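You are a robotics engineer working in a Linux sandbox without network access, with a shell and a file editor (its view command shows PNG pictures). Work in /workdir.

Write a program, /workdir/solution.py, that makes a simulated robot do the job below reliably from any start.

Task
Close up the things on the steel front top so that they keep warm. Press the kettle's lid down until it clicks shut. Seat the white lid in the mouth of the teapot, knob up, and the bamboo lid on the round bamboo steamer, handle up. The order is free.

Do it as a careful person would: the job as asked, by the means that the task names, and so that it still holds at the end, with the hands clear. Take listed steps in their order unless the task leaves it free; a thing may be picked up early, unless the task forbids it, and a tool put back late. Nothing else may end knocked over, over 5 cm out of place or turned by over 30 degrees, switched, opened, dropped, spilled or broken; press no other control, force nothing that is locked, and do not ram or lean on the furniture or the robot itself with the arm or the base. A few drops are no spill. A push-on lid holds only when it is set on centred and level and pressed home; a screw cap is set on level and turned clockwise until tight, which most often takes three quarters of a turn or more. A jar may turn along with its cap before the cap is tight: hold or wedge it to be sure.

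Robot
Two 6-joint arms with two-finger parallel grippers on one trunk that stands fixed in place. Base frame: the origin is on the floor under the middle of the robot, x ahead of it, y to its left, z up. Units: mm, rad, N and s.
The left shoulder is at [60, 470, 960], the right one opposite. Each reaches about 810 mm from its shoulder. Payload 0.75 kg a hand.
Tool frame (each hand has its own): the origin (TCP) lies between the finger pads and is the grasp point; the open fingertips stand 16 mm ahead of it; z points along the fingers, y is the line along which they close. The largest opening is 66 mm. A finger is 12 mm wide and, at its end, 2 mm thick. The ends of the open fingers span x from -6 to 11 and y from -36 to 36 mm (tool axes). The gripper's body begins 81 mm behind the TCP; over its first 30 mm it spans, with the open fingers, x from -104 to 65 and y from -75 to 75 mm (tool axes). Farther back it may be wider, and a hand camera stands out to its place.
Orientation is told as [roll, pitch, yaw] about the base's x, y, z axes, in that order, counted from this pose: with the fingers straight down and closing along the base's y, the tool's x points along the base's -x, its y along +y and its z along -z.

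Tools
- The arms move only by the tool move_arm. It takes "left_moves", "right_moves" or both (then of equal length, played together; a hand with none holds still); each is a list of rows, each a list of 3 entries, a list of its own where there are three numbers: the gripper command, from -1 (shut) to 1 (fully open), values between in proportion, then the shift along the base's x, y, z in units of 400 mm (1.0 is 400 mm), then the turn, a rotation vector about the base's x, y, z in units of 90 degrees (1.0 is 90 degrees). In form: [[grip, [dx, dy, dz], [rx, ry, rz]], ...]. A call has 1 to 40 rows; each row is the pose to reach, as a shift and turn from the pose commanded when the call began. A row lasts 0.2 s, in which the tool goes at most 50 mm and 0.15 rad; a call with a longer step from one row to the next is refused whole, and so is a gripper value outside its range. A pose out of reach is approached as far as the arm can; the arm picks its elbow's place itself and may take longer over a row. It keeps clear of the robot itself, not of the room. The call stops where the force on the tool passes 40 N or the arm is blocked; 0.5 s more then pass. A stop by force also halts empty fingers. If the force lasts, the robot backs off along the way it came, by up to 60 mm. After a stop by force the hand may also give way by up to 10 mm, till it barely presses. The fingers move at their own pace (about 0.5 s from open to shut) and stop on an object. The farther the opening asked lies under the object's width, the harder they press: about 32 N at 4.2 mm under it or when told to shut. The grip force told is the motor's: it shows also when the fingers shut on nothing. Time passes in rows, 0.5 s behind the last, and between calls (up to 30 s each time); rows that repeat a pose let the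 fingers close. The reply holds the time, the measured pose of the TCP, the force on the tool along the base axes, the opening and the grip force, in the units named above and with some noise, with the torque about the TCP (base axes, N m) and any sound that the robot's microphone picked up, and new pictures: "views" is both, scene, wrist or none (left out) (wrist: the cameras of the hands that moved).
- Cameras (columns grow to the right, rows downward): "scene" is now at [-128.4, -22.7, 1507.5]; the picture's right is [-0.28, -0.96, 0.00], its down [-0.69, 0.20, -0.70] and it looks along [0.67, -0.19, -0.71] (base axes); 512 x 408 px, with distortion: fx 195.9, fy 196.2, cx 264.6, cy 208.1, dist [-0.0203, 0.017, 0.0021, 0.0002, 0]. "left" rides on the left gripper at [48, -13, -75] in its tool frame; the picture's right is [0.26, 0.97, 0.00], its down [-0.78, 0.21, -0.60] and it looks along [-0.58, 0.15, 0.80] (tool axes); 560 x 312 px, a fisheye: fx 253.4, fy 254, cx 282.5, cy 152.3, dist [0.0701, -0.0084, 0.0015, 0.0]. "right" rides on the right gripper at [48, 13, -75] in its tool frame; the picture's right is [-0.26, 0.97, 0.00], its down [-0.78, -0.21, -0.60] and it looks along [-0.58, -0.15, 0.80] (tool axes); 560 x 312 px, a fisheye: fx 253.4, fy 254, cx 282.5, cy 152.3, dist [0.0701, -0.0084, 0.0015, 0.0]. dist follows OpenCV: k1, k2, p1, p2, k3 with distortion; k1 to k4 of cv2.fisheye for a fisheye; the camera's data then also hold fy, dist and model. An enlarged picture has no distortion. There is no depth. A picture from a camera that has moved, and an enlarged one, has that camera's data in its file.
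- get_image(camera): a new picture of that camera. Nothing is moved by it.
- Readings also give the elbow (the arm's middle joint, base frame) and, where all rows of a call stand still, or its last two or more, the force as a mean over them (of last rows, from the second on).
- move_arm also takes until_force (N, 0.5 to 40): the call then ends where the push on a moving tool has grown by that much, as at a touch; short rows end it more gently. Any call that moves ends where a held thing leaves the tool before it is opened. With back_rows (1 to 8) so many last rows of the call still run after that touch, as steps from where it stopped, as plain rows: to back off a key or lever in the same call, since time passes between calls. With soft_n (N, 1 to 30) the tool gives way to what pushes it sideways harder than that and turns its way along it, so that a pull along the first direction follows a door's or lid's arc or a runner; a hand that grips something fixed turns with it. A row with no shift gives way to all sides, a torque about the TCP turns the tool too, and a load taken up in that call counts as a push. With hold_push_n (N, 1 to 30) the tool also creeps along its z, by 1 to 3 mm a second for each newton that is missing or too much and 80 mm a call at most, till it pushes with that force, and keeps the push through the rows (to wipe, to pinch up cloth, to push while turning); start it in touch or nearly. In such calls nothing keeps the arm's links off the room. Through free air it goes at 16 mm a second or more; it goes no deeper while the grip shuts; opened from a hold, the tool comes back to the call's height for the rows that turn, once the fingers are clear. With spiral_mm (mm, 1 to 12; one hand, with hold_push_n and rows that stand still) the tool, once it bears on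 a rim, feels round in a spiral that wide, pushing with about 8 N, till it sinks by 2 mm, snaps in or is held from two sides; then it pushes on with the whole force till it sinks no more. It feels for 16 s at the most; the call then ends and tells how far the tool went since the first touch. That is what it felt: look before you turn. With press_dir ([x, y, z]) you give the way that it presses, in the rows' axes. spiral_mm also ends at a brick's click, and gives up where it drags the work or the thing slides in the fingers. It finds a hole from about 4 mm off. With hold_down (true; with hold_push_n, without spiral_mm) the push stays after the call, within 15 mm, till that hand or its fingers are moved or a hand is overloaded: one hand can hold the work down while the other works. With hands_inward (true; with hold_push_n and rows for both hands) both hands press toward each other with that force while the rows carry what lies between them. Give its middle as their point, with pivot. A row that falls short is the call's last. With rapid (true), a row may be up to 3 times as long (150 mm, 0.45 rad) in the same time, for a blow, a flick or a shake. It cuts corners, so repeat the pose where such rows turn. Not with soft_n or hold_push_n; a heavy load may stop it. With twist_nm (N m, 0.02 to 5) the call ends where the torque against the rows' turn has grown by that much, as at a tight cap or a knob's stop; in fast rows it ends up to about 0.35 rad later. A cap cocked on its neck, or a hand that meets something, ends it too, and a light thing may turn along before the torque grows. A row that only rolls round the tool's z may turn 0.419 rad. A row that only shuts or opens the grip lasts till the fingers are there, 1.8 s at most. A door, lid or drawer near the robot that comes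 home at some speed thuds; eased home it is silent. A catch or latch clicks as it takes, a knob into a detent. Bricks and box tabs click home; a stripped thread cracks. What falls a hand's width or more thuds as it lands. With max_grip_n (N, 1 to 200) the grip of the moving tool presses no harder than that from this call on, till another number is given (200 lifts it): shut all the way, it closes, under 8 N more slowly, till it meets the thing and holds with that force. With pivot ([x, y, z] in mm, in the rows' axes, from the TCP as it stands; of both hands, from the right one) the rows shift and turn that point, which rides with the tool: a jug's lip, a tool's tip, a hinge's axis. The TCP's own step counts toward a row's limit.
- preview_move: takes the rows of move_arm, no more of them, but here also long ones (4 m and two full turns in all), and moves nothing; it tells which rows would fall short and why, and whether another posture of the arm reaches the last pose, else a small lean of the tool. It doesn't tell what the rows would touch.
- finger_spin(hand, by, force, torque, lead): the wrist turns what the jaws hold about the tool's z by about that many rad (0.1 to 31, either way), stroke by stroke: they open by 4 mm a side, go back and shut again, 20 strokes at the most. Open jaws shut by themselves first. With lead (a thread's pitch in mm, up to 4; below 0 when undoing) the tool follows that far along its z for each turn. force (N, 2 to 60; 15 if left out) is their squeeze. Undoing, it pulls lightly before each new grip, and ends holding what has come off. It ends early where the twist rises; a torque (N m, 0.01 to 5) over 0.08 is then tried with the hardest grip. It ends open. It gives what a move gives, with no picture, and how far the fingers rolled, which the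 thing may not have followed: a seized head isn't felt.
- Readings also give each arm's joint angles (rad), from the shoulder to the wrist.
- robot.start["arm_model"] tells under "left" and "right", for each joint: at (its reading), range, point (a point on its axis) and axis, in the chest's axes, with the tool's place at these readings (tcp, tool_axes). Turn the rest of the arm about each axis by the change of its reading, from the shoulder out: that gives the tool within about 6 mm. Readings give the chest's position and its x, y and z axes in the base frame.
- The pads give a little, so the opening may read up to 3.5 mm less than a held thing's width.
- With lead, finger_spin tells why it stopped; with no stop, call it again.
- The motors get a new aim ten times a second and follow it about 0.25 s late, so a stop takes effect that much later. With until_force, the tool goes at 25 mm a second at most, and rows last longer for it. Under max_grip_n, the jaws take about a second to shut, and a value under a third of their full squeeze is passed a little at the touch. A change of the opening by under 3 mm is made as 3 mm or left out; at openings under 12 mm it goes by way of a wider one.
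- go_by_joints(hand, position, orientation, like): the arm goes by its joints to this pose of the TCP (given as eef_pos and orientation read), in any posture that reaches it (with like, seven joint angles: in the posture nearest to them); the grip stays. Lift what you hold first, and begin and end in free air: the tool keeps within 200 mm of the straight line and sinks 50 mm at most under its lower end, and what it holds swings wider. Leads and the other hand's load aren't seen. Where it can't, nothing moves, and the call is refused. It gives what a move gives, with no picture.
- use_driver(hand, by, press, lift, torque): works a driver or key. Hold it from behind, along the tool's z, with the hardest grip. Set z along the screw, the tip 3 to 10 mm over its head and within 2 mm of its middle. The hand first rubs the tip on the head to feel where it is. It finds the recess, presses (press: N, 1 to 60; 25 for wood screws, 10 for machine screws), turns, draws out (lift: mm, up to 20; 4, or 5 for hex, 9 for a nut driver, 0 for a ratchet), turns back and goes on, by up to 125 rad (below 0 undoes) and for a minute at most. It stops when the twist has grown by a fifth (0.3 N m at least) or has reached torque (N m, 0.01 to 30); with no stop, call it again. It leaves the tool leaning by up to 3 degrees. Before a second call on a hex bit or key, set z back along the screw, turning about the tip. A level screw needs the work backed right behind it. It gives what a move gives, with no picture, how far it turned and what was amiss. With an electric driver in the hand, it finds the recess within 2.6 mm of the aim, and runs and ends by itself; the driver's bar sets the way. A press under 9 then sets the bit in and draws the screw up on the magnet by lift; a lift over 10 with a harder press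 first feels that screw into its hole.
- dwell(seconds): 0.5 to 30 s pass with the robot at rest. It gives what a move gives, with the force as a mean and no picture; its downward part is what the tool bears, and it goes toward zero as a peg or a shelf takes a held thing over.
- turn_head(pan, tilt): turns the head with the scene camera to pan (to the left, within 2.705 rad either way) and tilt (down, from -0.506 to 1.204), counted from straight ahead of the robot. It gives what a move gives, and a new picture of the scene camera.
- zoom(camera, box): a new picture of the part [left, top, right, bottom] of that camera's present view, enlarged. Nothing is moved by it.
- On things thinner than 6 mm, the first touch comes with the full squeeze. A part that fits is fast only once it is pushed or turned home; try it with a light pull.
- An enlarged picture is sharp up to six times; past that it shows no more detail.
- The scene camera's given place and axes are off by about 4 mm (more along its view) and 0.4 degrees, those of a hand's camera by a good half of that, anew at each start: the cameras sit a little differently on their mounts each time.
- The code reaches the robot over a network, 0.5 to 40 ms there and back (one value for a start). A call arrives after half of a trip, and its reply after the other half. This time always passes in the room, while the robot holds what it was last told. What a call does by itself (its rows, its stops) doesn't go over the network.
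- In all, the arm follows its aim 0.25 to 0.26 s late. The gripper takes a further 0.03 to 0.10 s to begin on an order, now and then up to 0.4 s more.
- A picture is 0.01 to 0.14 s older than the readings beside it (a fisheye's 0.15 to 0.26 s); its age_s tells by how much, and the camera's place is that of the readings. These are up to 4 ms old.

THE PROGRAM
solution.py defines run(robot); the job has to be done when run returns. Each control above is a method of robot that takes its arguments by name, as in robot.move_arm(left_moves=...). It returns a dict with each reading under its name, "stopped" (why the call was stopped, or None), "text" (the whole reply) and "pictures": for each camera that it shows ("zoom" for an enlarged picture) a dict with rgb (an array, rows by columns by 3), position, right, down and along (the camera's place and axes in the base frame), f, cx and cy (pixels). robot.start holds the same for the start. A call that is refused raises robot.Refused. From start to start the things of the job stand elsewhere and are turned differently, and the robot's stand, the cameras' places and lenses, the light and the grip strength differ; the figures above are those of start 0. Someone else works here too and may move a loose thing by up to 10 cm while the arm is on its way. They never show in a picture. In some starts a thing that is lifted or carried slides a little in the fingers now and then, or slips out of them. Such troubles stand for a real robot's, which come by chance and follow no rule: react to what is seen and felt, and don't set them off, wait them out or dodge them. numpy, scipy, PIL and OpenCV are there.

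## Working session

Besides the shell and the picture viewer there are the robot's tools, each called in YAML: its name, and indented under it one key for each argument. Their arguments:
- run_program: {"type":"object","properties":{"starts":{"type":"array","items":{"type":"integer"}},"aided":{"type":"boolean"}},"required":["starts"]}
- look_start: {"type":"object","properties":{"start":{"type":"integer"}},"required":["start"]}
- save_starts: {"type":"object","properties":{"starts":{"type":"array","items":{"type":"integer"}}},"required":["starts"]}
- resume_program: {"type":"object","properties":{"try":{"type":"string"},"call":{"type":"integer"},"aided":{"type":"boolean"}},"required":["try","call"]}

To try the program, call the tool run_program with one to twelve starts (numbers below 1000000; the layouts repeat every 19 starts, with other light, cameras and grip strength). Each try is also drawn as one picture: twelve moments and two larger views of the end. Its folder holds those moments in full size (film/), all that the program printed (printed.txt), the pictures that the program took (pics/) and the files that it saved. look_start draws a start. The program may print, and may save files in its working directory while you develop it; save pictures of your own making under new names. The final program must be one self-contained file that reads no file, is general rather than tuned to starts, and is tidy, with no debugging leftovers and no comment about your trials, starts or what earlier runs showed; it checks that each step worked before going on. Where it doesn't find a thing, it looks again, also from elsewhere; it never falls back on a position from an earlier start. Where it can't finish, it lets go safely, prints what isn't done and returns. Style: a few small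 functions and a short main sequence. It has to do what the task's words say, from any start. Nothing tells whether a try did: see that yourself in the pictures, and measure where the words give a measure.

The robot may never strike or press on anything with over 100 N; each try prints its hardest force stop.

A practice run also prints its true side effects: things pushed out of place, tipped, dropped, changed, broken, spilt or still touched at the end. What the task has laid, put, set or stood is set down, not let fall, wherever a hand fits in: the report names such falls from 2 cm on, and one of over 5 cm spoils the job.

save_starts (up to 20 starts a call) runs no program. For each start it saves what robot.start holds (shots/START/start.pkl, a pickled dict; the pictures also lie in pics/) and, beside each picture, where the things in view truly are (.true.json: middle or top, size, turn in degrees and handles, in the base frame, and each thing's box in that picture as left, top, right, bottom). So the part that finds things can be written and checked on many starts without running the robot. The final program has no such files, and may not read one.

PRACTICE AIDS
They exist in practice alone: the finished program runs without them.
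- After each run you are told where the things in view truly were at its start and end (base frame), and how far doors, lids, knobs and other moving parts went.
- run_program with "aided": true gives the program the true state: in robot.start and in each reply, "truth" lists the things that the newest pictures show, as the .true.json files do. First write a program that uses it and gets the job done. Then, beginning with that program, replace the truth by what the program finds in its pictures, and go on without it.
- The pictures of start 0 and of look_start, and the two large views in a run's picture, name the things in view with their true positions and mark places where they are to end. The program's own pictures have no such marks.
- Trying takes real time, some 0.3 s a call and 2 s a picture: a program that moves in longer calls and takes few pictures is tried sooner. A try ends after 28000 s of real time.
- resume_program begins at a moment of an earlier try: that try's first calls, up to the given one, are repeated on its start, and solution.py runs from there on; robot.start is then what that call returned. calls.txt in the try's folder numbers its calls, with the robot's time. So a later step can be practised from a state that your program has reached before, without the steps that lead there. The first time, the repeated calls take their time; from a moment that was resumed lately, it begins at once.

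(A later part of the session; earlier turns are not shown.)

View /workdir/all.png

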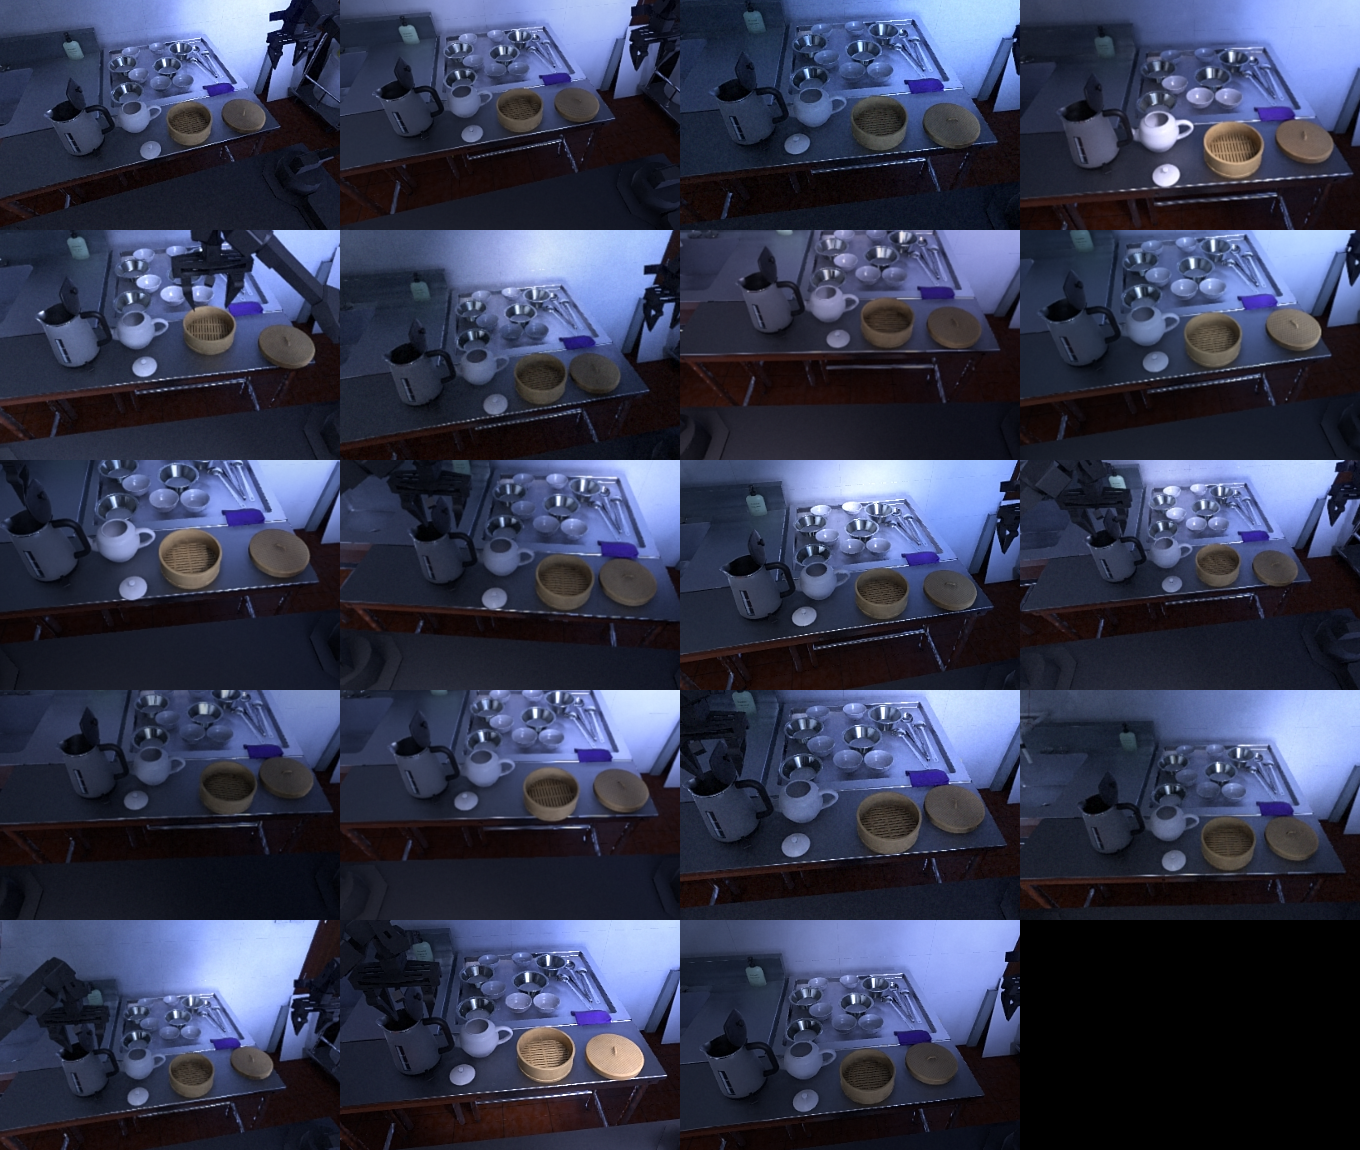

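```bash
cd /workdir; cat > solution.py <<'E'
import numpy as np, cv2, pickle
def proj(c,P):
    d=np.array(P,float)-c['position']; x,y,z=d@c['right'],d@c['down'],d@c['along']
    return c['cx']+c['f']*x/z, c['cy']+c['f']*y/z, z
def run(robot):
    s=robot.start
    print(s.keys()); print([m for m in dir(robot) if not m.startswith('_')])
    c=s['pictures']['scene']
    for t in s['truth']:
        print(t)
    for t in s['truth']:
        P=np.array(t['centre'])
        if t['name']=='kettle lid': P=P+[0,50,-90]
        if t['name'] in('kettle','kettle switch'): continue
        u,v,z=proj(c,P); h=c['f']*(200 if 'kettle' in t['name'] else 140)/z
        r=robot.zoom(camera='scene',box=[int(u-h),int(v-h),int(u+h),int(v+h)])
        p=r['pictures']['zoom']
        print(t['name'],[int(u-h),int(v-h),int(u+h),int(v+h)],{k:(v if k!='rgb' else v.shape) for k,v in p.items()})
        print(r['text'])
    r=robot.zoom(camera='right',box=[240,0,400,140])
    print({k:(v if k!='rgb' else v.shape) for k,v in r['pictures']['zoom'].items()})
E
```

```text
(no output)
```

run_program:
  starts: [3]
  aided: true

```text
start 3: the program ran to its end; ended at 0 s after 6 calls; force stops 0; side effects: none; picture: runs/003_start3/film.png
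truly, at the start (base frame, mm): kettle lid middle [561.0, 257.0, 1056.0], turned to 81.8 degrees (shut 0.0, open 82.0); teapot lid middle [437.0, 65.0, 820.0], turned -113.0 degrees; teapot middle [590.0, 94.0, 859.0], turned -90.0 degrees; steamer lid middle [541.0, -428.0, 826.0], turned 166.0 degrees; bamboo steamer middle [509.0, -163.0, 836.0], turned 0.0 degrees
truly, at the end (base frame, mm): kettle lid middle [561.0, 257.0, 1056.0], turned to 81.8 degrees (shut 0.0, open 82.0); teapot lid middle [437.0, 65.0, 820.0], turned -113.0 degrees; teapot middle [590.0, 94.0, 859.0], turned -90.0 degrees; steamer lid middle [541.0, -428.0, 826.0], turned 166.0 degrees; bamboo steamer middle [509.0, -163.0, 836.0], turned 0.0 degrees
truly, parts that move: kettle lid turns from 0 (shut) to 82 (open) degrees: 81.8 at the start, 81.8 to 81.8 on the way, 81.8 at the end
, 'foot_top_z': [800.0, 840.0], 'handles': [[437.0, 65.0, 836.0]]}
{'name': 'teapot', 'centre': [590.0, 94.0, 859.0], 'size': [253.0, 140.0, 119.0], 'yaw': -90.0, 'tilt': 0, 'foot_top_z': [800.0, 919.0], 'handles': [[590.0, -27.0, 868.0]]}
{'name': 'steamer lid', 'centre': [541.0, -428.0, 826.0], 'size': [200.0, 200.0, 51.0], 'yaw': 166.0, 'tilt': 0, 'foot_top_z': [800.0, 851.0], 'handles': [[541.0, -428.0, 850.0]]}
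{'name': 'bamboo steamer', 'centre': [509.0, -163.0, 836.0], 'size': [200.0, 200.0, 71.0], 'yaw': 0.0, 'tilt': 0, 'foot_top_z': [800.0, 871.0]}
kettle lid [82, 153, 209, 280] {'position': array([-120.3,   -7.6, 1517.9]), 'right': array([-0.0879, -0.9961,  0.    ]), 'down': array([-0.6192,  0.0546, -0.7833]), 'along': array([ 0.7803, -0.0688, -0.6216]), 'f': 868.2, 'cx': 640.5, 'cy': 178.7, 'age_s': 0.04, 'rgb': (410, 512, 3)}
3.21 times; it has an f, cx and cy of its own
teapot lid [182, 228, 270, 316] {'position': array([-120.3,   -7.6, 1517.9]), 'right': array([-0.0879, -0.9961,  0.    ]), 'down': array([-0.6192,  0.0546, -0.7833]), 'along': array([ 0.7803, -0.0688, -0.6216]), 'f': 1257.8, 'cx': 435.9, 'cy': -92.4, 'age_s': 0.036, 'rgb': (410, 512, 3)}
4.65 times; it has an f, cx and cy of its own
teapot [178, 191, 257, 270] {'position': array([-120.3,   -7.6, 1517.9]), 'right': array([-0.0879, -0.9961,  0.    ]), 'down': array([-0.6192,  0.0546, -0.7833]), 'along': array([ 0.7803, -0.0688, -0.6216]), 'f': 1401.1, 'cx': 500.5, 'cy': 88.9, 'age_s': 0.019, 'rgb': (410, 512, 3)}
5.18 times; it has an f, cx and cy of its own
steamer lid [325, 199, 403, 277] {'position': array([-120.3,   -7.6, 1517.9]), 'right': array([-0.0879, -0.9961,  0.    ]), 'down': array([-0.6192,  0.0546, -0.7833]), 'along': array([ 0.7803, -0.0688, -0.6216]), 'f': 1417.5, 'cx': -266.9, 'cy': 48.5, 'age_s': 0.016, 'rgb': (410, 512, 3)}
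5.24 times; it has an f, cx and cy of its own
bamboo steamer [252, 206, 334, 288] {'position': array([-120.3,   -7.6, 1517.9]), 'right': array([-0.0879, -0.9961,  0.    ]), 'down': array([-0.6192,  0.0546, -0.7833]), 'along': array([ 0.7803, -0.0688, -0.6216]), 'f': 1351.2, 'cx': 113.8, 'cy': 10.7, 'age_s': 0.022, 'rgb': (410, 512, 3)}
5.00 times; it has an f, cx and cy of its own
{'position': array([ 253.9, -458.1, 1234.2]), 'right': array([ 2.604e-01,  9.655e-01, -7.000e-04]), 'down': array([ 0.7785, -0.2095,  0.5916]), 'along': array([ 0.5711, -0.1545, -0.8062]), 'f': 760.1, 'cx': 142.1, 'cy': 568.6, 'age_s': 0.219, 'rgb': (560, 560, 3)}
```

```bash
cd /workdir; ls -R runs/003_start3; head -c 1500 runs/003_start3/printed.txt; cat runs/003_start3/calls.txt; cat > mont.py <<'E'
import sys,cv2,numpy as np
out=sys.argv[1]; cols=int(sys.argv[2]); fs=sys.argv[3:]
ims=[cv2.imread(f) for f in fs]
H=max(i.shape[0] for i in ims); W=max(i.shape[1] for i in ims)
rows=(len(ims)+cols-1)//cols
M=np.zeros((rows*H,cols*W,3),np.uint8)
for k,(i,f) in enumerate(zip(ims,fs)):
    y,x=k//cols*H,k%cols*W
    M[y:y+i.shape[0],x:x+i.shape[1]]=i
    cv2.putText(M,f.split('/')[-1][:-4],(x+3,y+12),0,0.4,(0,255,255),1)
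cv2.imwrite(out,M)
E
python3 mont.py m.png 3 runs/003_start3/pics/*zoom*.png
```

```text
runs/003_start3:
calls.txt
film
film.png
pics
printed.txt
solution.py

runs/003_start3/film:
00_0s.png
01_0s.png
02_0s.png
03_0s.png
04_0s.png
05_0s.png
06_0s.png
07_0s.png
08_0s.png
09_0s.png
10_0s.png
11_0s.png

runs/003_start3/pics:
000_left.json
000_left.png
000_right.json
000_right.png
000_scene.json
000_scene.png
001_zoom.json
001_zoom.png
002_zoom.json
002_zoom.png
003_zoom.json
003_zoom.png
004_zoom.json
004_zoom.png
005_zoom.json
005_zoom.png
006_zoom.json
006_zoom.png
dict_keys(['stopped', 'text', 'time_s', 'left_eef_pos', 'left_orientation', 'left_contact_force', 'left_wrist_torque', 'left_grip_width', 'left_gripper_force', 'left_joint angles', 'left_elbow', 'right_eef_pos', 'right_orientation', 'right_contact_force', 'right_wrist_torque', 'right_grip_width', 'right_gripper_force', 'right_joint angles', 'right_elbow', 'chest position', 'chest axes', 'head pan, tilt', 'truth', 'pictures', 'arm_model'])
['Refused', 'start']
{'name': 'kettle lid', 'centre': [561.0, 257.0, 1056.0], 'handles': [[560.0, 236.0, 1076.0]], 'moves': 'turns', 'axis': [1.0, 0.0, 0.0], 'pivot': [560.0, 248.0, 999.0], 'now': 81.8, 'shut_open': [0.0, 82.0]}
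{'name': 'teapot lid', 'centre': [437.0, 65.0, 820.0], 'size': [86.0, 86.0, 40.0], 'yaw': -113.0, 'tilt': 0, 'foot_top_z': [800.0, 840.0], 'handles': [[437.0, 65.0, 836.0]]}
{'name': 'teapot', 'centre': [590.0, 94.0, 859.0], 'size': [253.0, 140.0, 119.0], 'yaw': -90.0, 'tilt': 0, 'foot_top_z': [800.0, 919.0], 'handles': [[590.0, -27.0, 868.0]]}
{'name': 'steamer lid', 'centre': [541.0, -428.0, 826.0], 'size': [200.0, 200.0, 51.0], 'yaw': 166.0, 'tilt': 0, 'foot_top_z': [800.0, 851.0], 'handles': [[541.0, -428.0, 850.0]]}
{'name': 'bamboo steamer', 'centre': [509.0, -163.0, 836.0], 'size': [200.0, 200.0, 71.0], 'yaw': 0.0, 'tilt': 0, 'foot_top_z': [800.0, 871.0]}
kettle lid [82, 153, 209, 280] {'position': array([-120.3,   -7.6, 1517.9]), 'right': array([-0.0879, -0.9961,  0.    ]), 'down': array([-0.6192,  0.0546, -01 0.1 s zoom
2 0.1 s zoom
3 0.1 s zoom
4 0.2 s zoom
5 0.2 s zoom
6 0.3 s zoom
```

View /workdir/m.png

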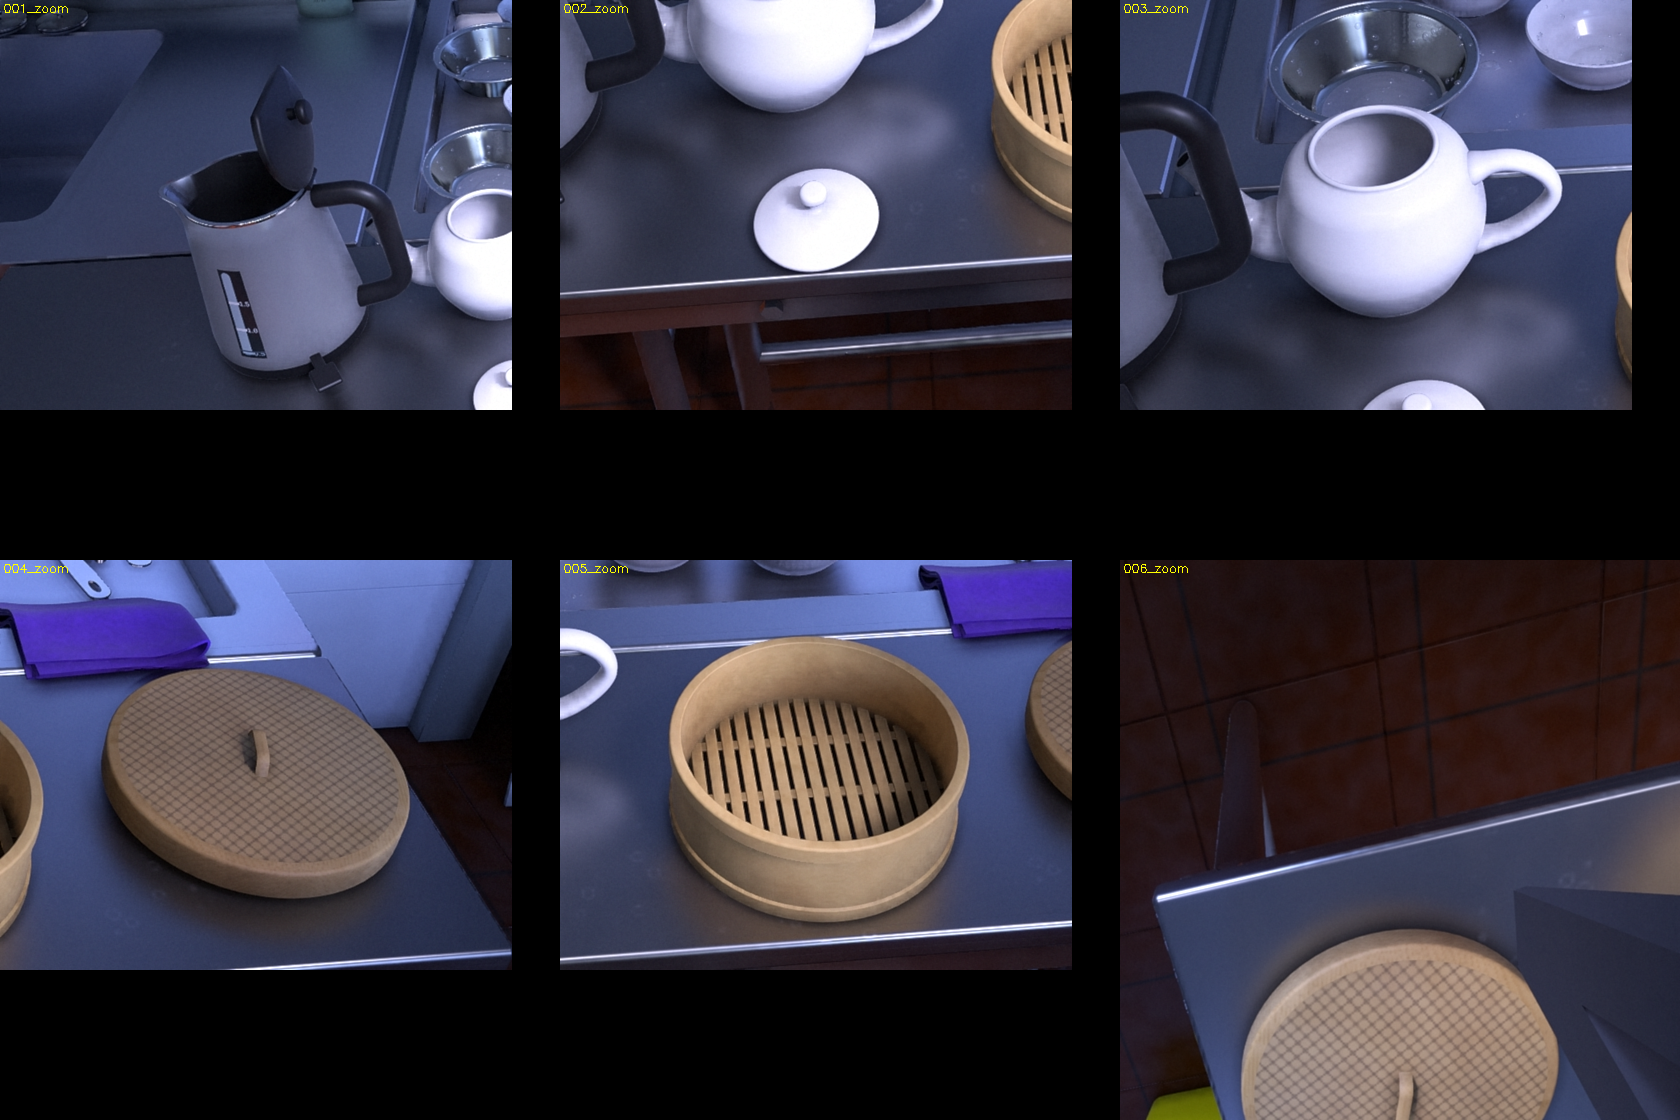

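View /workdir/runs/003_start3/film.png

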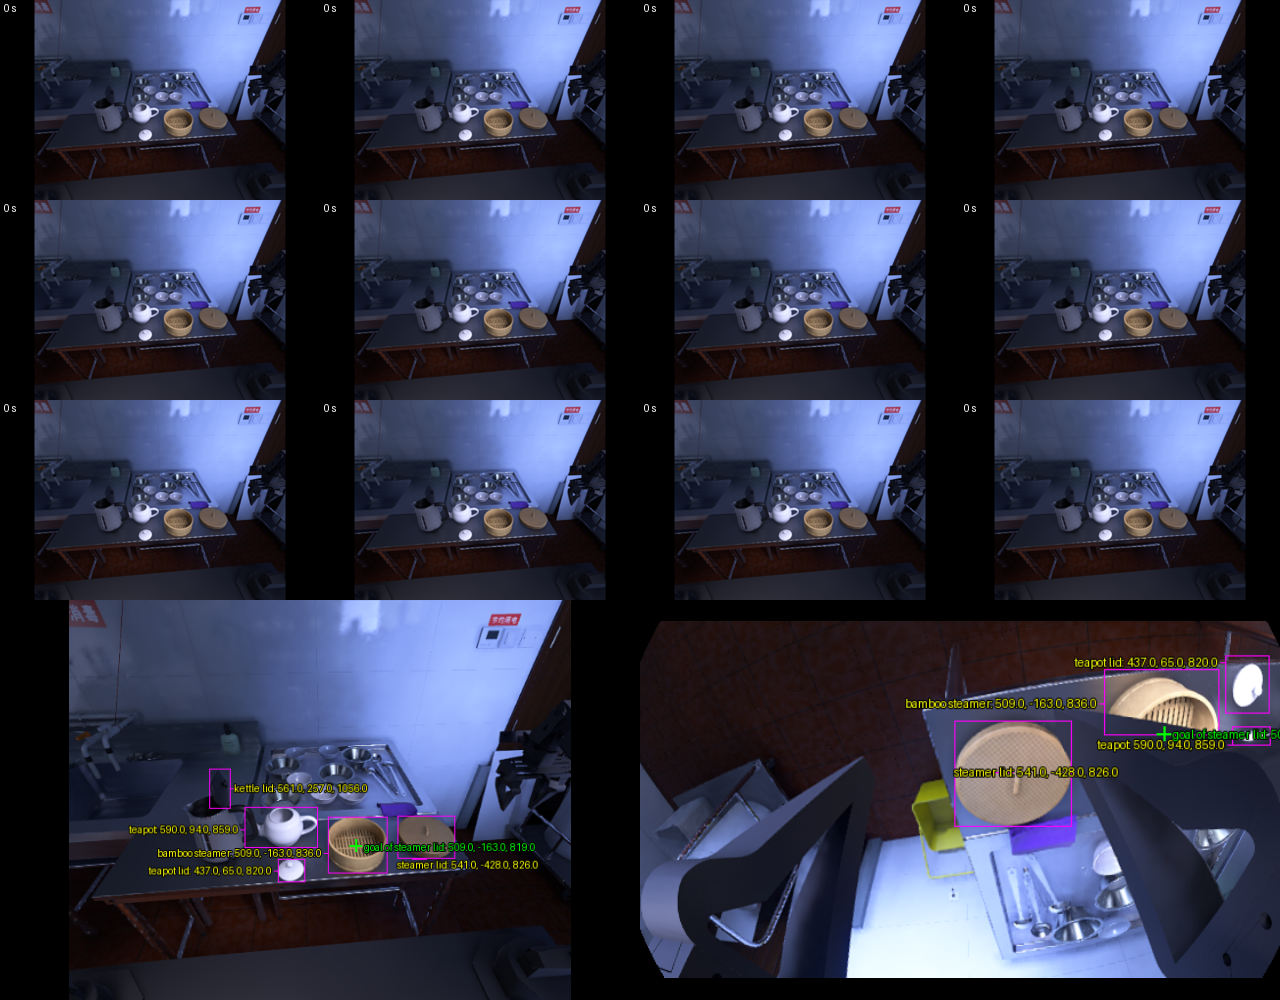

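```bash
cd /workdir; cat > base.py <<'E'
import numpy as np, cv2, pickle
from scipy.spatial.transform import Rotation as Rot
np.set_printoptions(precision=2,suppress=True,linewidth=160)
R0=np.diag([-1.,1,-1])
def tool(az,tilt):
    return Rot.from_euler('yz',[-tilt,az],degrees=True).as_matrix()@R0
def proj(c,P):
    d=np.array(P,float)-c['position']; x,y,z=d@c['right'],d@c['down'],d@c['along']
    return c['cx']+c['f']*x/z, c['cy']+c['f']*y/z, z
class Rb:
    def __init__(s,robot):
        s.r=robot; s.last=robot.start; s.n=0; s.grip={'left':1,'right':1}; s.log=[]
        s.scene=robot.start['pictures'].get('scene')
        s.truth={t['name']:t for t in robot.start.get('truth',[])}
    def call(s,name,**k):
        r=getattr(s.r,name)(**k); s.n+=1
        if 'left_eef_pos' in r: s.last=r
        for t in r.get('truth',[]) or []: s.truth[t['name']]=t
        if 'scene' in r.get('pictures',{}): s.scene=r['pictures']['scene']
        s.log.append((s.n,name,k,{a:b for a,b in r.items() if a!='pictures'}))
        pickle.dump(s.log,open('log.pkl','wb'))
        return r
    def pose(s,h):
        return np.array(s.last[h+'_eef_pos']),Rot.from_euler('xyz',s.last[h+'_orientation']).as_matrix()@R0
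    def rel(s,h,d,w=(0,0,0),grip=None,step=40,hold=0,**k):
        if grip is not None: s.grip[h]=grip
        d=np.array(d,float);w=np.array(w,float)
        n=int(max(1,np.ceil(np.linalg.norm(d)/step),np.ceil(np.linalg.norm(w)/0.13)))
        rows=[[s.grip[h],list(d*min(i,n)/n/400),list(w*min(i,n)/n/(np.pi/2))] for i in range(1,n+1+hold)]
        r=s.call('move_arm',**{h+'_moves':rows},**k)
        extra=[l for l in r['text'].split('\n') if not l.startswith(('left_','right_','time_s','chest','head'))]
        print(s.n,h,'d',d,'->',r[h+'_eef_pos'],np.degrees(r[h+'_orientation']),'F',r[h+'_contact_force'],'w',r[h+'_grip_width'],r[h+'_gripper_force'],r['stopped'],extra)
        return r
    def go(s,h,p,R=None,it=1,**k):
        for i in range(it):
            p0,Rc=s.pose(h)
            w=Rot.from_matrix(R@Rc.T).as_rotvec() if R is not None else np.zeros(3)
            r=s.rel(h,np.array(p)-p0,w,**k)
        return r
    def zoomat(s,P,half):
        u,v,z=proj(s.scene,P); h=s.scene['f']*half/z
        return s.call('zoom',camera='scene',box=[int(u-h*1.25),int(v-h),int(u+h*1.25),int(v+h)])['pictures']['zoom']
E
cat > e1.py <<'E'
def run(robot):
    b=Rb(robot); T=b.truth
    L=np.array(T['teapot lid']['centre']); S=np.array(T['steamer lid']['centre'])
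    b.go('right',[400,-200,1150],tool(0,0),it=3)
    b.zoomat([400,-200,1230],150)
    b.go('right',[400,-200,1150],tool(90,0),it=2)
    b.zoomat([400,-200,1230],150)
    b.go('right',[400,-200,1150],tool(90,60),it=2)
    b.zoomat([400,-280,1190],170)
    b.rel('right',[0,0,0],grip=-1,hold=3)
    b.go('right',[400,-200,1150],tool(0,45),it=2)
    b.zoomat([330,-200,1200],150)
    b.call('get_image',camera='right')
    b.rel('right',[0,0,0],grip=1,hold=3)
    az=T['steamer lid']['yaw']%180; az=az-180 if az>90 else az
    for h in (1000,920,880):
        b.go('right',[S[0],S[1],h],tool(az,15),it=2)
        b.call('get_image',camera='right')
        b.zoomat([S[0],S[1],h-20],130)
    b.go('left',[300,300,1150],tool(-15,20))
    b.go('left',[L[0]-60,L[1]+15,1100],tool(-15,35))
    for h,dx in ((950,-60),(890,-30),(860,-10)):
        b.go('left',[L[0]+dx,L[1]-dx/4,h],tool(-15,35),it=2)
        b.call('get_image',camera='left')
        b.zoomat([L[0]-40,L[1],h],130)
    b.call('get_image',camera='scene')
E
cat base.py e1.py > solution.py
```

```text
(no output)
```

run_program:
  starts: [3]
  aided: true

```text
start 3: the program ran to its end; ended at 34 s after 43 calls; force stops 0; side effects: none; picture: runs/004_start3/film.png
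truly, at the start (base frame, mm): kettle lid middle [561.0, 257.0, 1056.0], turned to 81.8 degrees (shut 0.0, open 82.0); teapot lid middle [437.0, 65.0, 820.0], turned -113.0 degrees; teapot middle [590.0, 94.0, 859.0], turned -90.0 degrees; steamer lid middle [541.0, -428.0, 826.0], turned 166.0 degrees; bamboo steamer middle [509.0, -163.0, 836.0], turned 0.0 degrees
truly, at the end (base frame, mm): kettle lid middle [561.0, 257.0, 1056.0], turned to 81.8 degrees (shut 0.0, open 82.0); teapot lid middle [437.0, 65.0, 820.0], turned -113.0 degrees; teapot middle [590.0, 94.0, 859.0], turned -90.0 degrees; steamer lid middle [541.0, -428.0, 826.0], turned 166.0 degrees; bamboo steamer middle [509.0, -163.0, 836.0], turned 0.0 degrees; kettle switch middle [463.0, 255.0, 822.0], turned to 0.0 degrees (shut 0.0, open 14.0); purple cloth middle [735.0, -379.0, 797.0], its own corners [[674.0, -307.0, 801.0], [672.0, -313.0, 804.0], [670.0, -315.0, 807.0], [682.0, -307.0, 810.0]], 25% lying open; kettle middle [560.0, 279.0, 898.0], turned -90.0 degrees; white rice bowl middle [831.0, -202.0, 795.0], turned 98.0 degrees; steel basin middle [814.0, 111.0, 795.0], turned 3.0 degrees; steel tongs middle [971.0, -400.0, 779.0], turned 6.0 degrees; white rice bowl middle [847.0, -76.0, 795.0], turned 51.0 degrees
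truly, parts that move: kettle lid turns from 0 (shut) to 82 (open) degrees: 81.8 at the start, 81.8 to 81.8 on the way, 81.8 at the end; kettle switch turns from 0 (shut) to 14 (open) degrees: 0 at the start, 0 to 0 on the way, 0 at the end
993.9] [ -0.29 -15.24 -14.09] F [-15.4, -2.5, -5.5] w 65.6 0.1 None ["right joints allow a turn about the tool's z of: [2.618, -3.316]"]
18 right d [-0.8 -2.2  6.1] -> [541.8, -429.8, 996.9] [ -0.11 -14.44 -14.21] F [-12.7, -0.3, -6.2] w 65.6 0.0 None ["right joints allow a turn about the tool's z of: [2.618, -3.316]"]
21 right d [ -0.8   1.8 -76.9] -> [538.2, -429.9, 930.0] [  0.29 -15.24 -13.92] F [1.9, -0.1, 5.7] w 65.6 0.1 None ["right joints allow a turn about the tool's z of: [2.618, -3.491]"]
22 right d [  2.8   1.9 -10. ] -> [540.1, -430.0, 917.2] [  0.11 -14.84 -14.32] F [-8.7, -1.7, 2.4] w 65.6 0.0 None ["right joints allow a turn about the tool's z of: [2.618, -3.491]"]
25 right d [  0.9   2.  -37.2] -> [542.4, -426.1, 884.7] [  0.11 -15.18 -14.04] F [4.1, 0.3, 5.7] w 65.6 0.0 None ["right joints allow a turn about the tool's z of: [2.618, -3.491]"]
26 right d [-1.4 -1.9 -4.7] -> [540.5, -426.3, 879.0] [  0.17 -15.18 -13.92] F [2.4, 1.2, 5.9] w 65.6 0.1 None ["right joints allow a turn about the tool's z of: [2.618, -3.491]"]
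29 left d [  63.3 -374.4  -27.5] -> [294.8, 301.1, 1149.7] [  0.92 -19.6  -15.07] F [-6.5, 5.9, -8.6] w 65.9 0.0 None ["left joints allow a turn about the tool's z of: [3.491, -2.443]"]
30 left d [  82.2 -221.1  -49.7] -> [382.0, 80.0, 1099.2] [  0.29 -34.61 -15.07] F [-7.5, 13.4, -7.1] w 65.9 0.0 None ["left joints allow a turn about the tool's z of: [3.84, -2.094]"]
31 left d [  -5.     0.  -149.2] -> [379.3, 77.6, 952.4] [ -0.4  -35.7  -14.73] F [0.7, -2.5, 5.8] w 65.9 0.1 None ["left joints allow a turn about the tool's z of: [4.189, -1.92]"]
32 left d [-2.3  2.4 -2.4] -> [377.5, 79.3, 947.5] [  0.   -35.64 -15.07] F [2.1, -1.9, 3.4] w 65.9 0.0 None ["left joints allow a turn about the tool's z of: [4.189, -1.92]"]
35 left d [ 29.5  -6.8 -57.5] -> [402.0, 76.6, 887.4] [  0.92 -33.98 -15.58] F [-8.5, 11.2, 1.5] w 65.9 0.1 None ["left joints allow a turn about the tool's z of: [4.189, -1.745]"]
36 left d [ 5.  -4.1  2.6] -> [406.9, 71.2, 889.0] [ -0.29 -34.89 -14.9 ] F [-8.6, 11.7, 2.2] w 65.9 0.1 None ["left joints allow a turn about the tool's z of: [4.189, -1.745]"]
39 left d [ 20.1  -3.7 -29. ] -> [425.5, 68.3, 862.6] [  0.23 -35.01 -15.3 ] F [-8.2, 11.5, 3.9] w 65.9 0.0 None ["left joints allow a turn about the tool's z of: [4.189, -1.745]"]
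40 left d [ 1.5 -0.8 -2.6] -> [427.6, 68.5, 860.0] [  0.11 -35.12 -15.18] F [-8.4, 11.7, 2.3] w 65.9 0.0 None ["left joints allow a turn about the tool's z of: [4.189, -1.745]"]
```

```bash
cd /workdir; ls runs/004_start3 runs/004_start3/pics; cut -c1-150 runs/004_start3/printed.txt | head -14; cd runs/004_start3/pics; python3 ../../../mont.py ../../../m.png 3 004_zoom.png 007_zoom.png 010_zoom.png 014_zoom.png 015_right.png 019_right.png 020_zoom.png 023_right.png 024_zoom.png 027_right.png 028_zoom.png
```

```text
runs/004_start3:
calls.txt
film
film.png
log.pkl
pics
printed.txt
solution.py

runs/004_start3/pics:
000_left.json
000_left.png
000_right.json
000_right.png
000_scene.json
000_scene.png
004_zoom.json
004_zoom.png
008_zoom.json
008_zoom.png
011_zoom.json
011_zoom.png
016_zoom.json
016_zoom.png
017_right.json
017_right.png
022_right.json
022_right.png
023_zoom.json
023_zoom.png
026_right.json
026_right.png
027_zoom.json
027_zoom.png
031_right.json
031_right.png
032_zoom.json
032_zoom.png
038_left.json
038_left.png
039_zoom.json
039_zoom.png
042_left.json
042_left.png
043_zoom.json
043_zoom.png
047_left.json
047_left.png
048_zoom.json
048_zoom.png
049_scene.json
049_scene.png
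1 right d [ 99.1 270.3  -8.4] -> [399.2, -199.8, 1144.2] [-0.29  0.11 -0.11] F [-14.7, -11.3, -13.3] w 65.9 0.1 None ["right joints allow a turn about
2 right d [ 0.8 -0.2  5.8] -> [400.0, -198.6, 1152.0] [-0.29  0.11 -0.11] F [-17.2, -13.3, -16.5] w 65.9 0.0 None ["right joints allow a turn about th
3 right d [ 0.  -1.4 -2. ] -> [401.9, -197.6, 1145.3] [-0.52  0.23  0.29] F [12.8, 11.0, 12.8] w 65.9 0.1 None ["right joints allow a turn about the t
5 right d [-1.9 -2.4  4.7] -> [398.8, -203.2, 1156.1] [ 1.6  -0.74 89.5 ] F [-15.7, -12.5, -16.2] w 65.9 0.0 None ["right joints allow a turn about th
6 right d [ 1.2  3.2 -6.1] -> [402.1, -199.9, 1146.8] [ 0.8   0.29 90.41] F [10.5, 7.1, 12.3] w 65.9 0.0 None ["right joints allow a turn about the to
8 right d [-2.1 -0.1  3.2] -> [401.6, -199.2, 1144.3] [  2.06 -59.19  87.32] F [15.2, 4.3, 5.8] w 65.9 0.1 None ["right joints allow a turn about the 
9 right d [-1.6 -0.8  5.7] -> [401.4, -199.2, 1148.0] [  0.11 -60.39  89.5 ] F [11.2, 4.9, 1.4] w 65.9 0.1 None ["right joints allow a turn about the 
11 right d [0. 0. 0.] -> [401.3, -199.4, 1148.8] [  0.   -60.5   89.61] F [6.3, 3.7, -0.7] w 0.0 15.7 None ["right joints allow a turn about the tool'
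12 right d [-1.3 -0.6  1.2] -> [392.9, -202.0, 1159.6] [ -2.81 -45.38   2.92] F [-5.6, -10.8, -8.7] w 0.0 15.2 None ["right joints allow a turn about 
13 right d [ 7.1  2.  -9.6] -> [398.8, -199.3, 1154.6] [ -0.92 -45.21   0.4 ] F [-2.8, -1.5, 0.7] w 0.0 14.3 None ["right joints allow a turn about th
16 right d [0. 0. 0.] -> [399.8, -198.3, 1153.0] [  0.   -44.98  -0.11] F [-1.4, 1.1, 3.7] w 65.6 0.0 None ["right joints allow a turn about the tool'
17 right d [ 141.2 -229.7 -153. ] -> [541.8, -425.8, 993.9] [ -0.29 -15.24 -14.09] F [-15.4, -2.5, -5.5] w 65.6 0.1 None ["right joints allow a turn a
18 right d [-0.8 -2.2  6.1] -> [541.8, -429.8, 996.9] [ -0.11 -14.44 -14.21] F [-12.7, -0.3, -6.2] w 65.6 0.0 None ["right joints allow a turn about t
21 right d [ -0.8   1.8 -76.9] -> [538.2, -429.9, 930.0] [  0.29 -15.24 -13.92] F [1.9, -0.1, 5.7] w 65.6 0.1 None ["right joints allow a turn about t[ WARN:0@0.028] global loadsave.cpp:275 findDecoder imread_('007_zoom.png'): can't open/read file: check file path/integrity
[ WARN:0@0.029] global loadsave.cpp:275 findDecoder imread_('010_zoom.png'): can't open/read file: check file path/integrity
[ WARN:0@0.029] global loadsave.cpp:275 findDecoder imread_('014_zoom.png'): can't open/read file: check file path/integrity
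[ WARN:0@0.029] global loadsave.cpp:275 findDecoder imread_('015_right.png'): can't open/read file: check file path/integrity
[ WARN:0@0.029] global loadsave.cpp:275 findDecoder imread_('019_right.png'): can't open/read file: check file path/integrity
[ WARN:0@0.029] global loadsave.cpp:275 findDecoder imread_('020_zoom.png'): can't open/read file: check file path/integrity
[ WARN:0@0.029] global loadsave.cpp:275 findDecoder imread_('023_right.png'): can't open/read file: check file path/integrity
[ WARN:0@0.029] global loadsave.cpp:275 findDecoder imread_('024_zoom.png'): can't open/read file: check file path/integrity
[ WARN:0@0.029] global loadsave.cpp:275 findDecoder imread_('027_right.png'): can't open/read file: check file path/integrity
[ WARN:0@0.029] global loadsave.cpp:275 findDecoder imread_('028_zoom.png'): can't open/read file: check file path/integrity
Traceback (most recent call last):
  File "/workdir/runs/004_start3/pics/../../../mont.py", line 4, in <module>
    H=max(i.shape[0] for i in ims); W=max(i.shape[1] for i in ims)
  File "/workdir/runs/004_start3/pics/../../../mont.py", line 4, in <genexpr>
    H=max(i.shape[0] for i in ims); W=max(i.shape[1] for i in ims)
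          ^^^^^^^
AttributeError: 'NoneType' object has no attribute 'shape'
```

View /workdir/m.png

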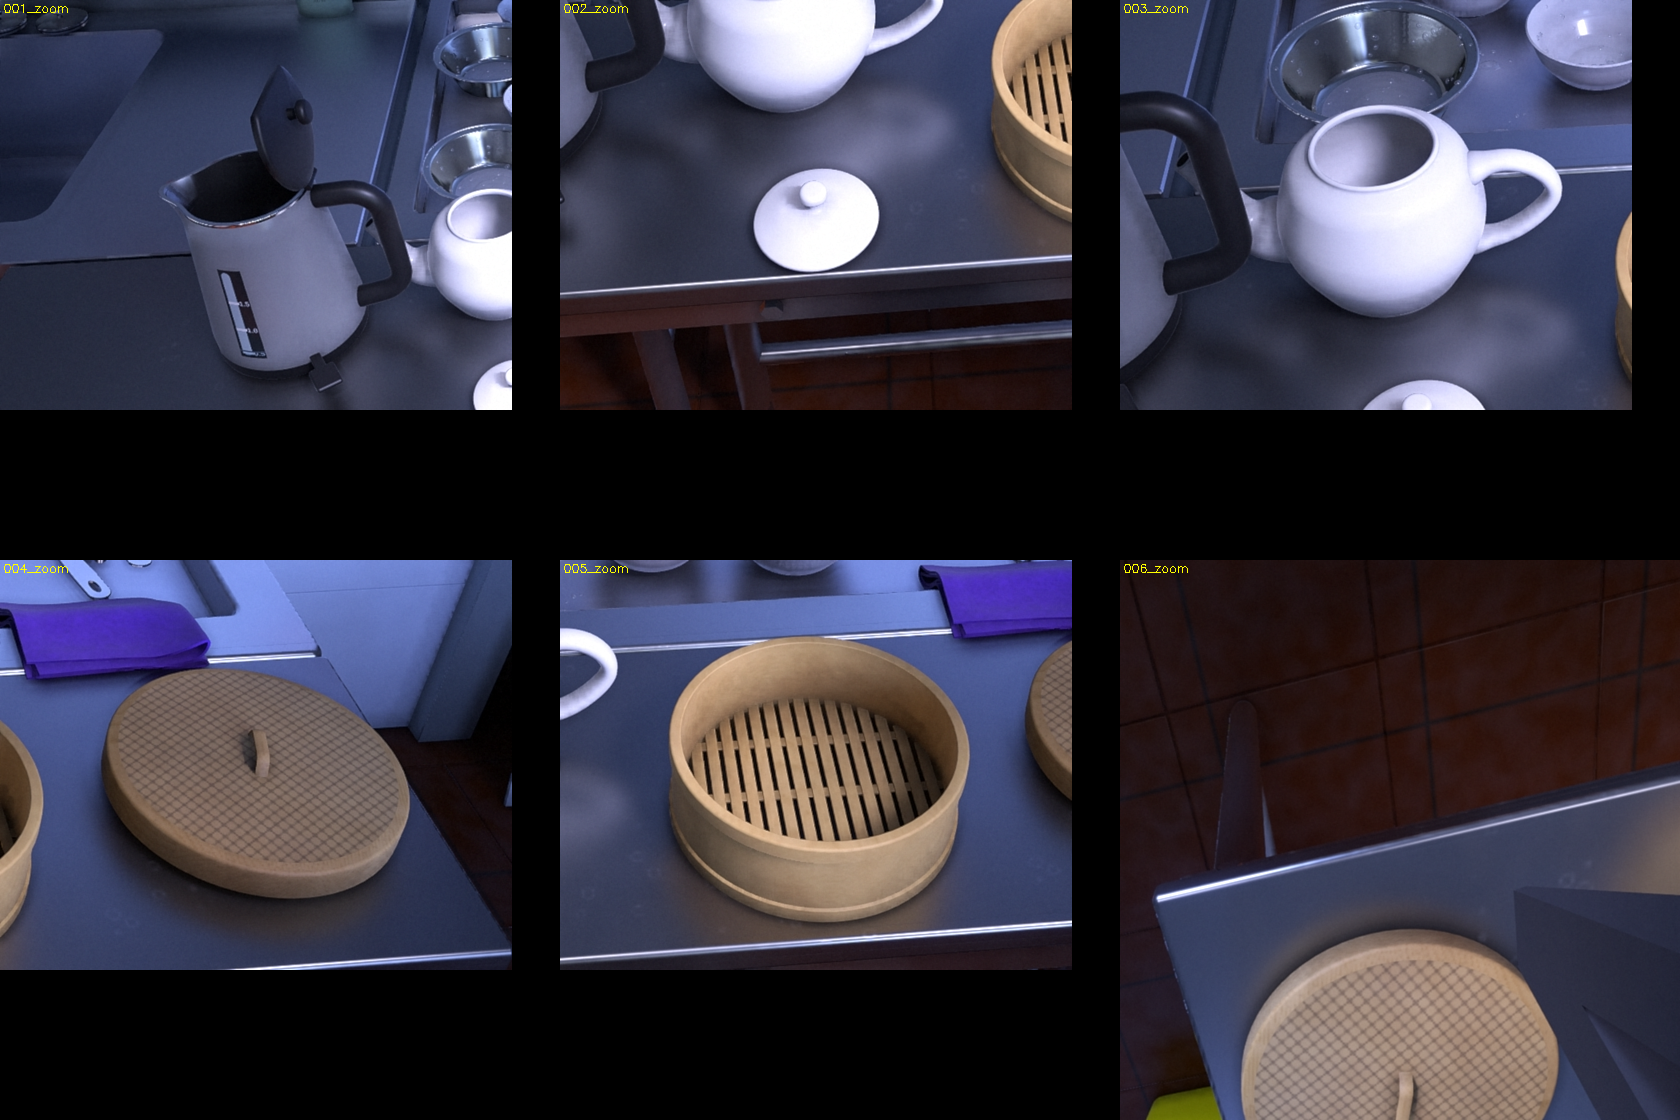

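```bash
cd /workdir; cat runs/004_start3/calls.txt | head -20; cd runs/004_start3/pics; python3 ../../../mont.py ../../../m.png 3 004_zoom.png 008_zoom.png 011_zoom.png 016_zoom.png 017_right.png 022_right.png 023_zoom.png 026_right.png 027_zoom.png 031_right.png 032_zoom.png;  python3 ../../../mont.py ../../../m2.png 3 038_left.png 042_left.png 047_left.png 039_zoom.png 043_zoom.png 048_zoom.png 049_scene.png
```

```text
1 2.2 s move_arm
2 2.9 s move_arm
3 3.6 s move_arm
4 3.6 s zoom
5 6.9 s move_arm
6 7.6 s move_arm
7 7.6 s zoom
8 10.1 s move_arm
9 10.8 s move_arm
10 10.8 s zoom
11 12.6 s move_arm
12 15.7 s move_arm
13 16.4 s move_arm
14 16.4 s zoom
15 16.5 s get_image
16 18.2 s move_arm
17 20.4 s move_arm
18 21.1 s move_arm
19 21.1 s get_image
20 21.1 s zoom
```

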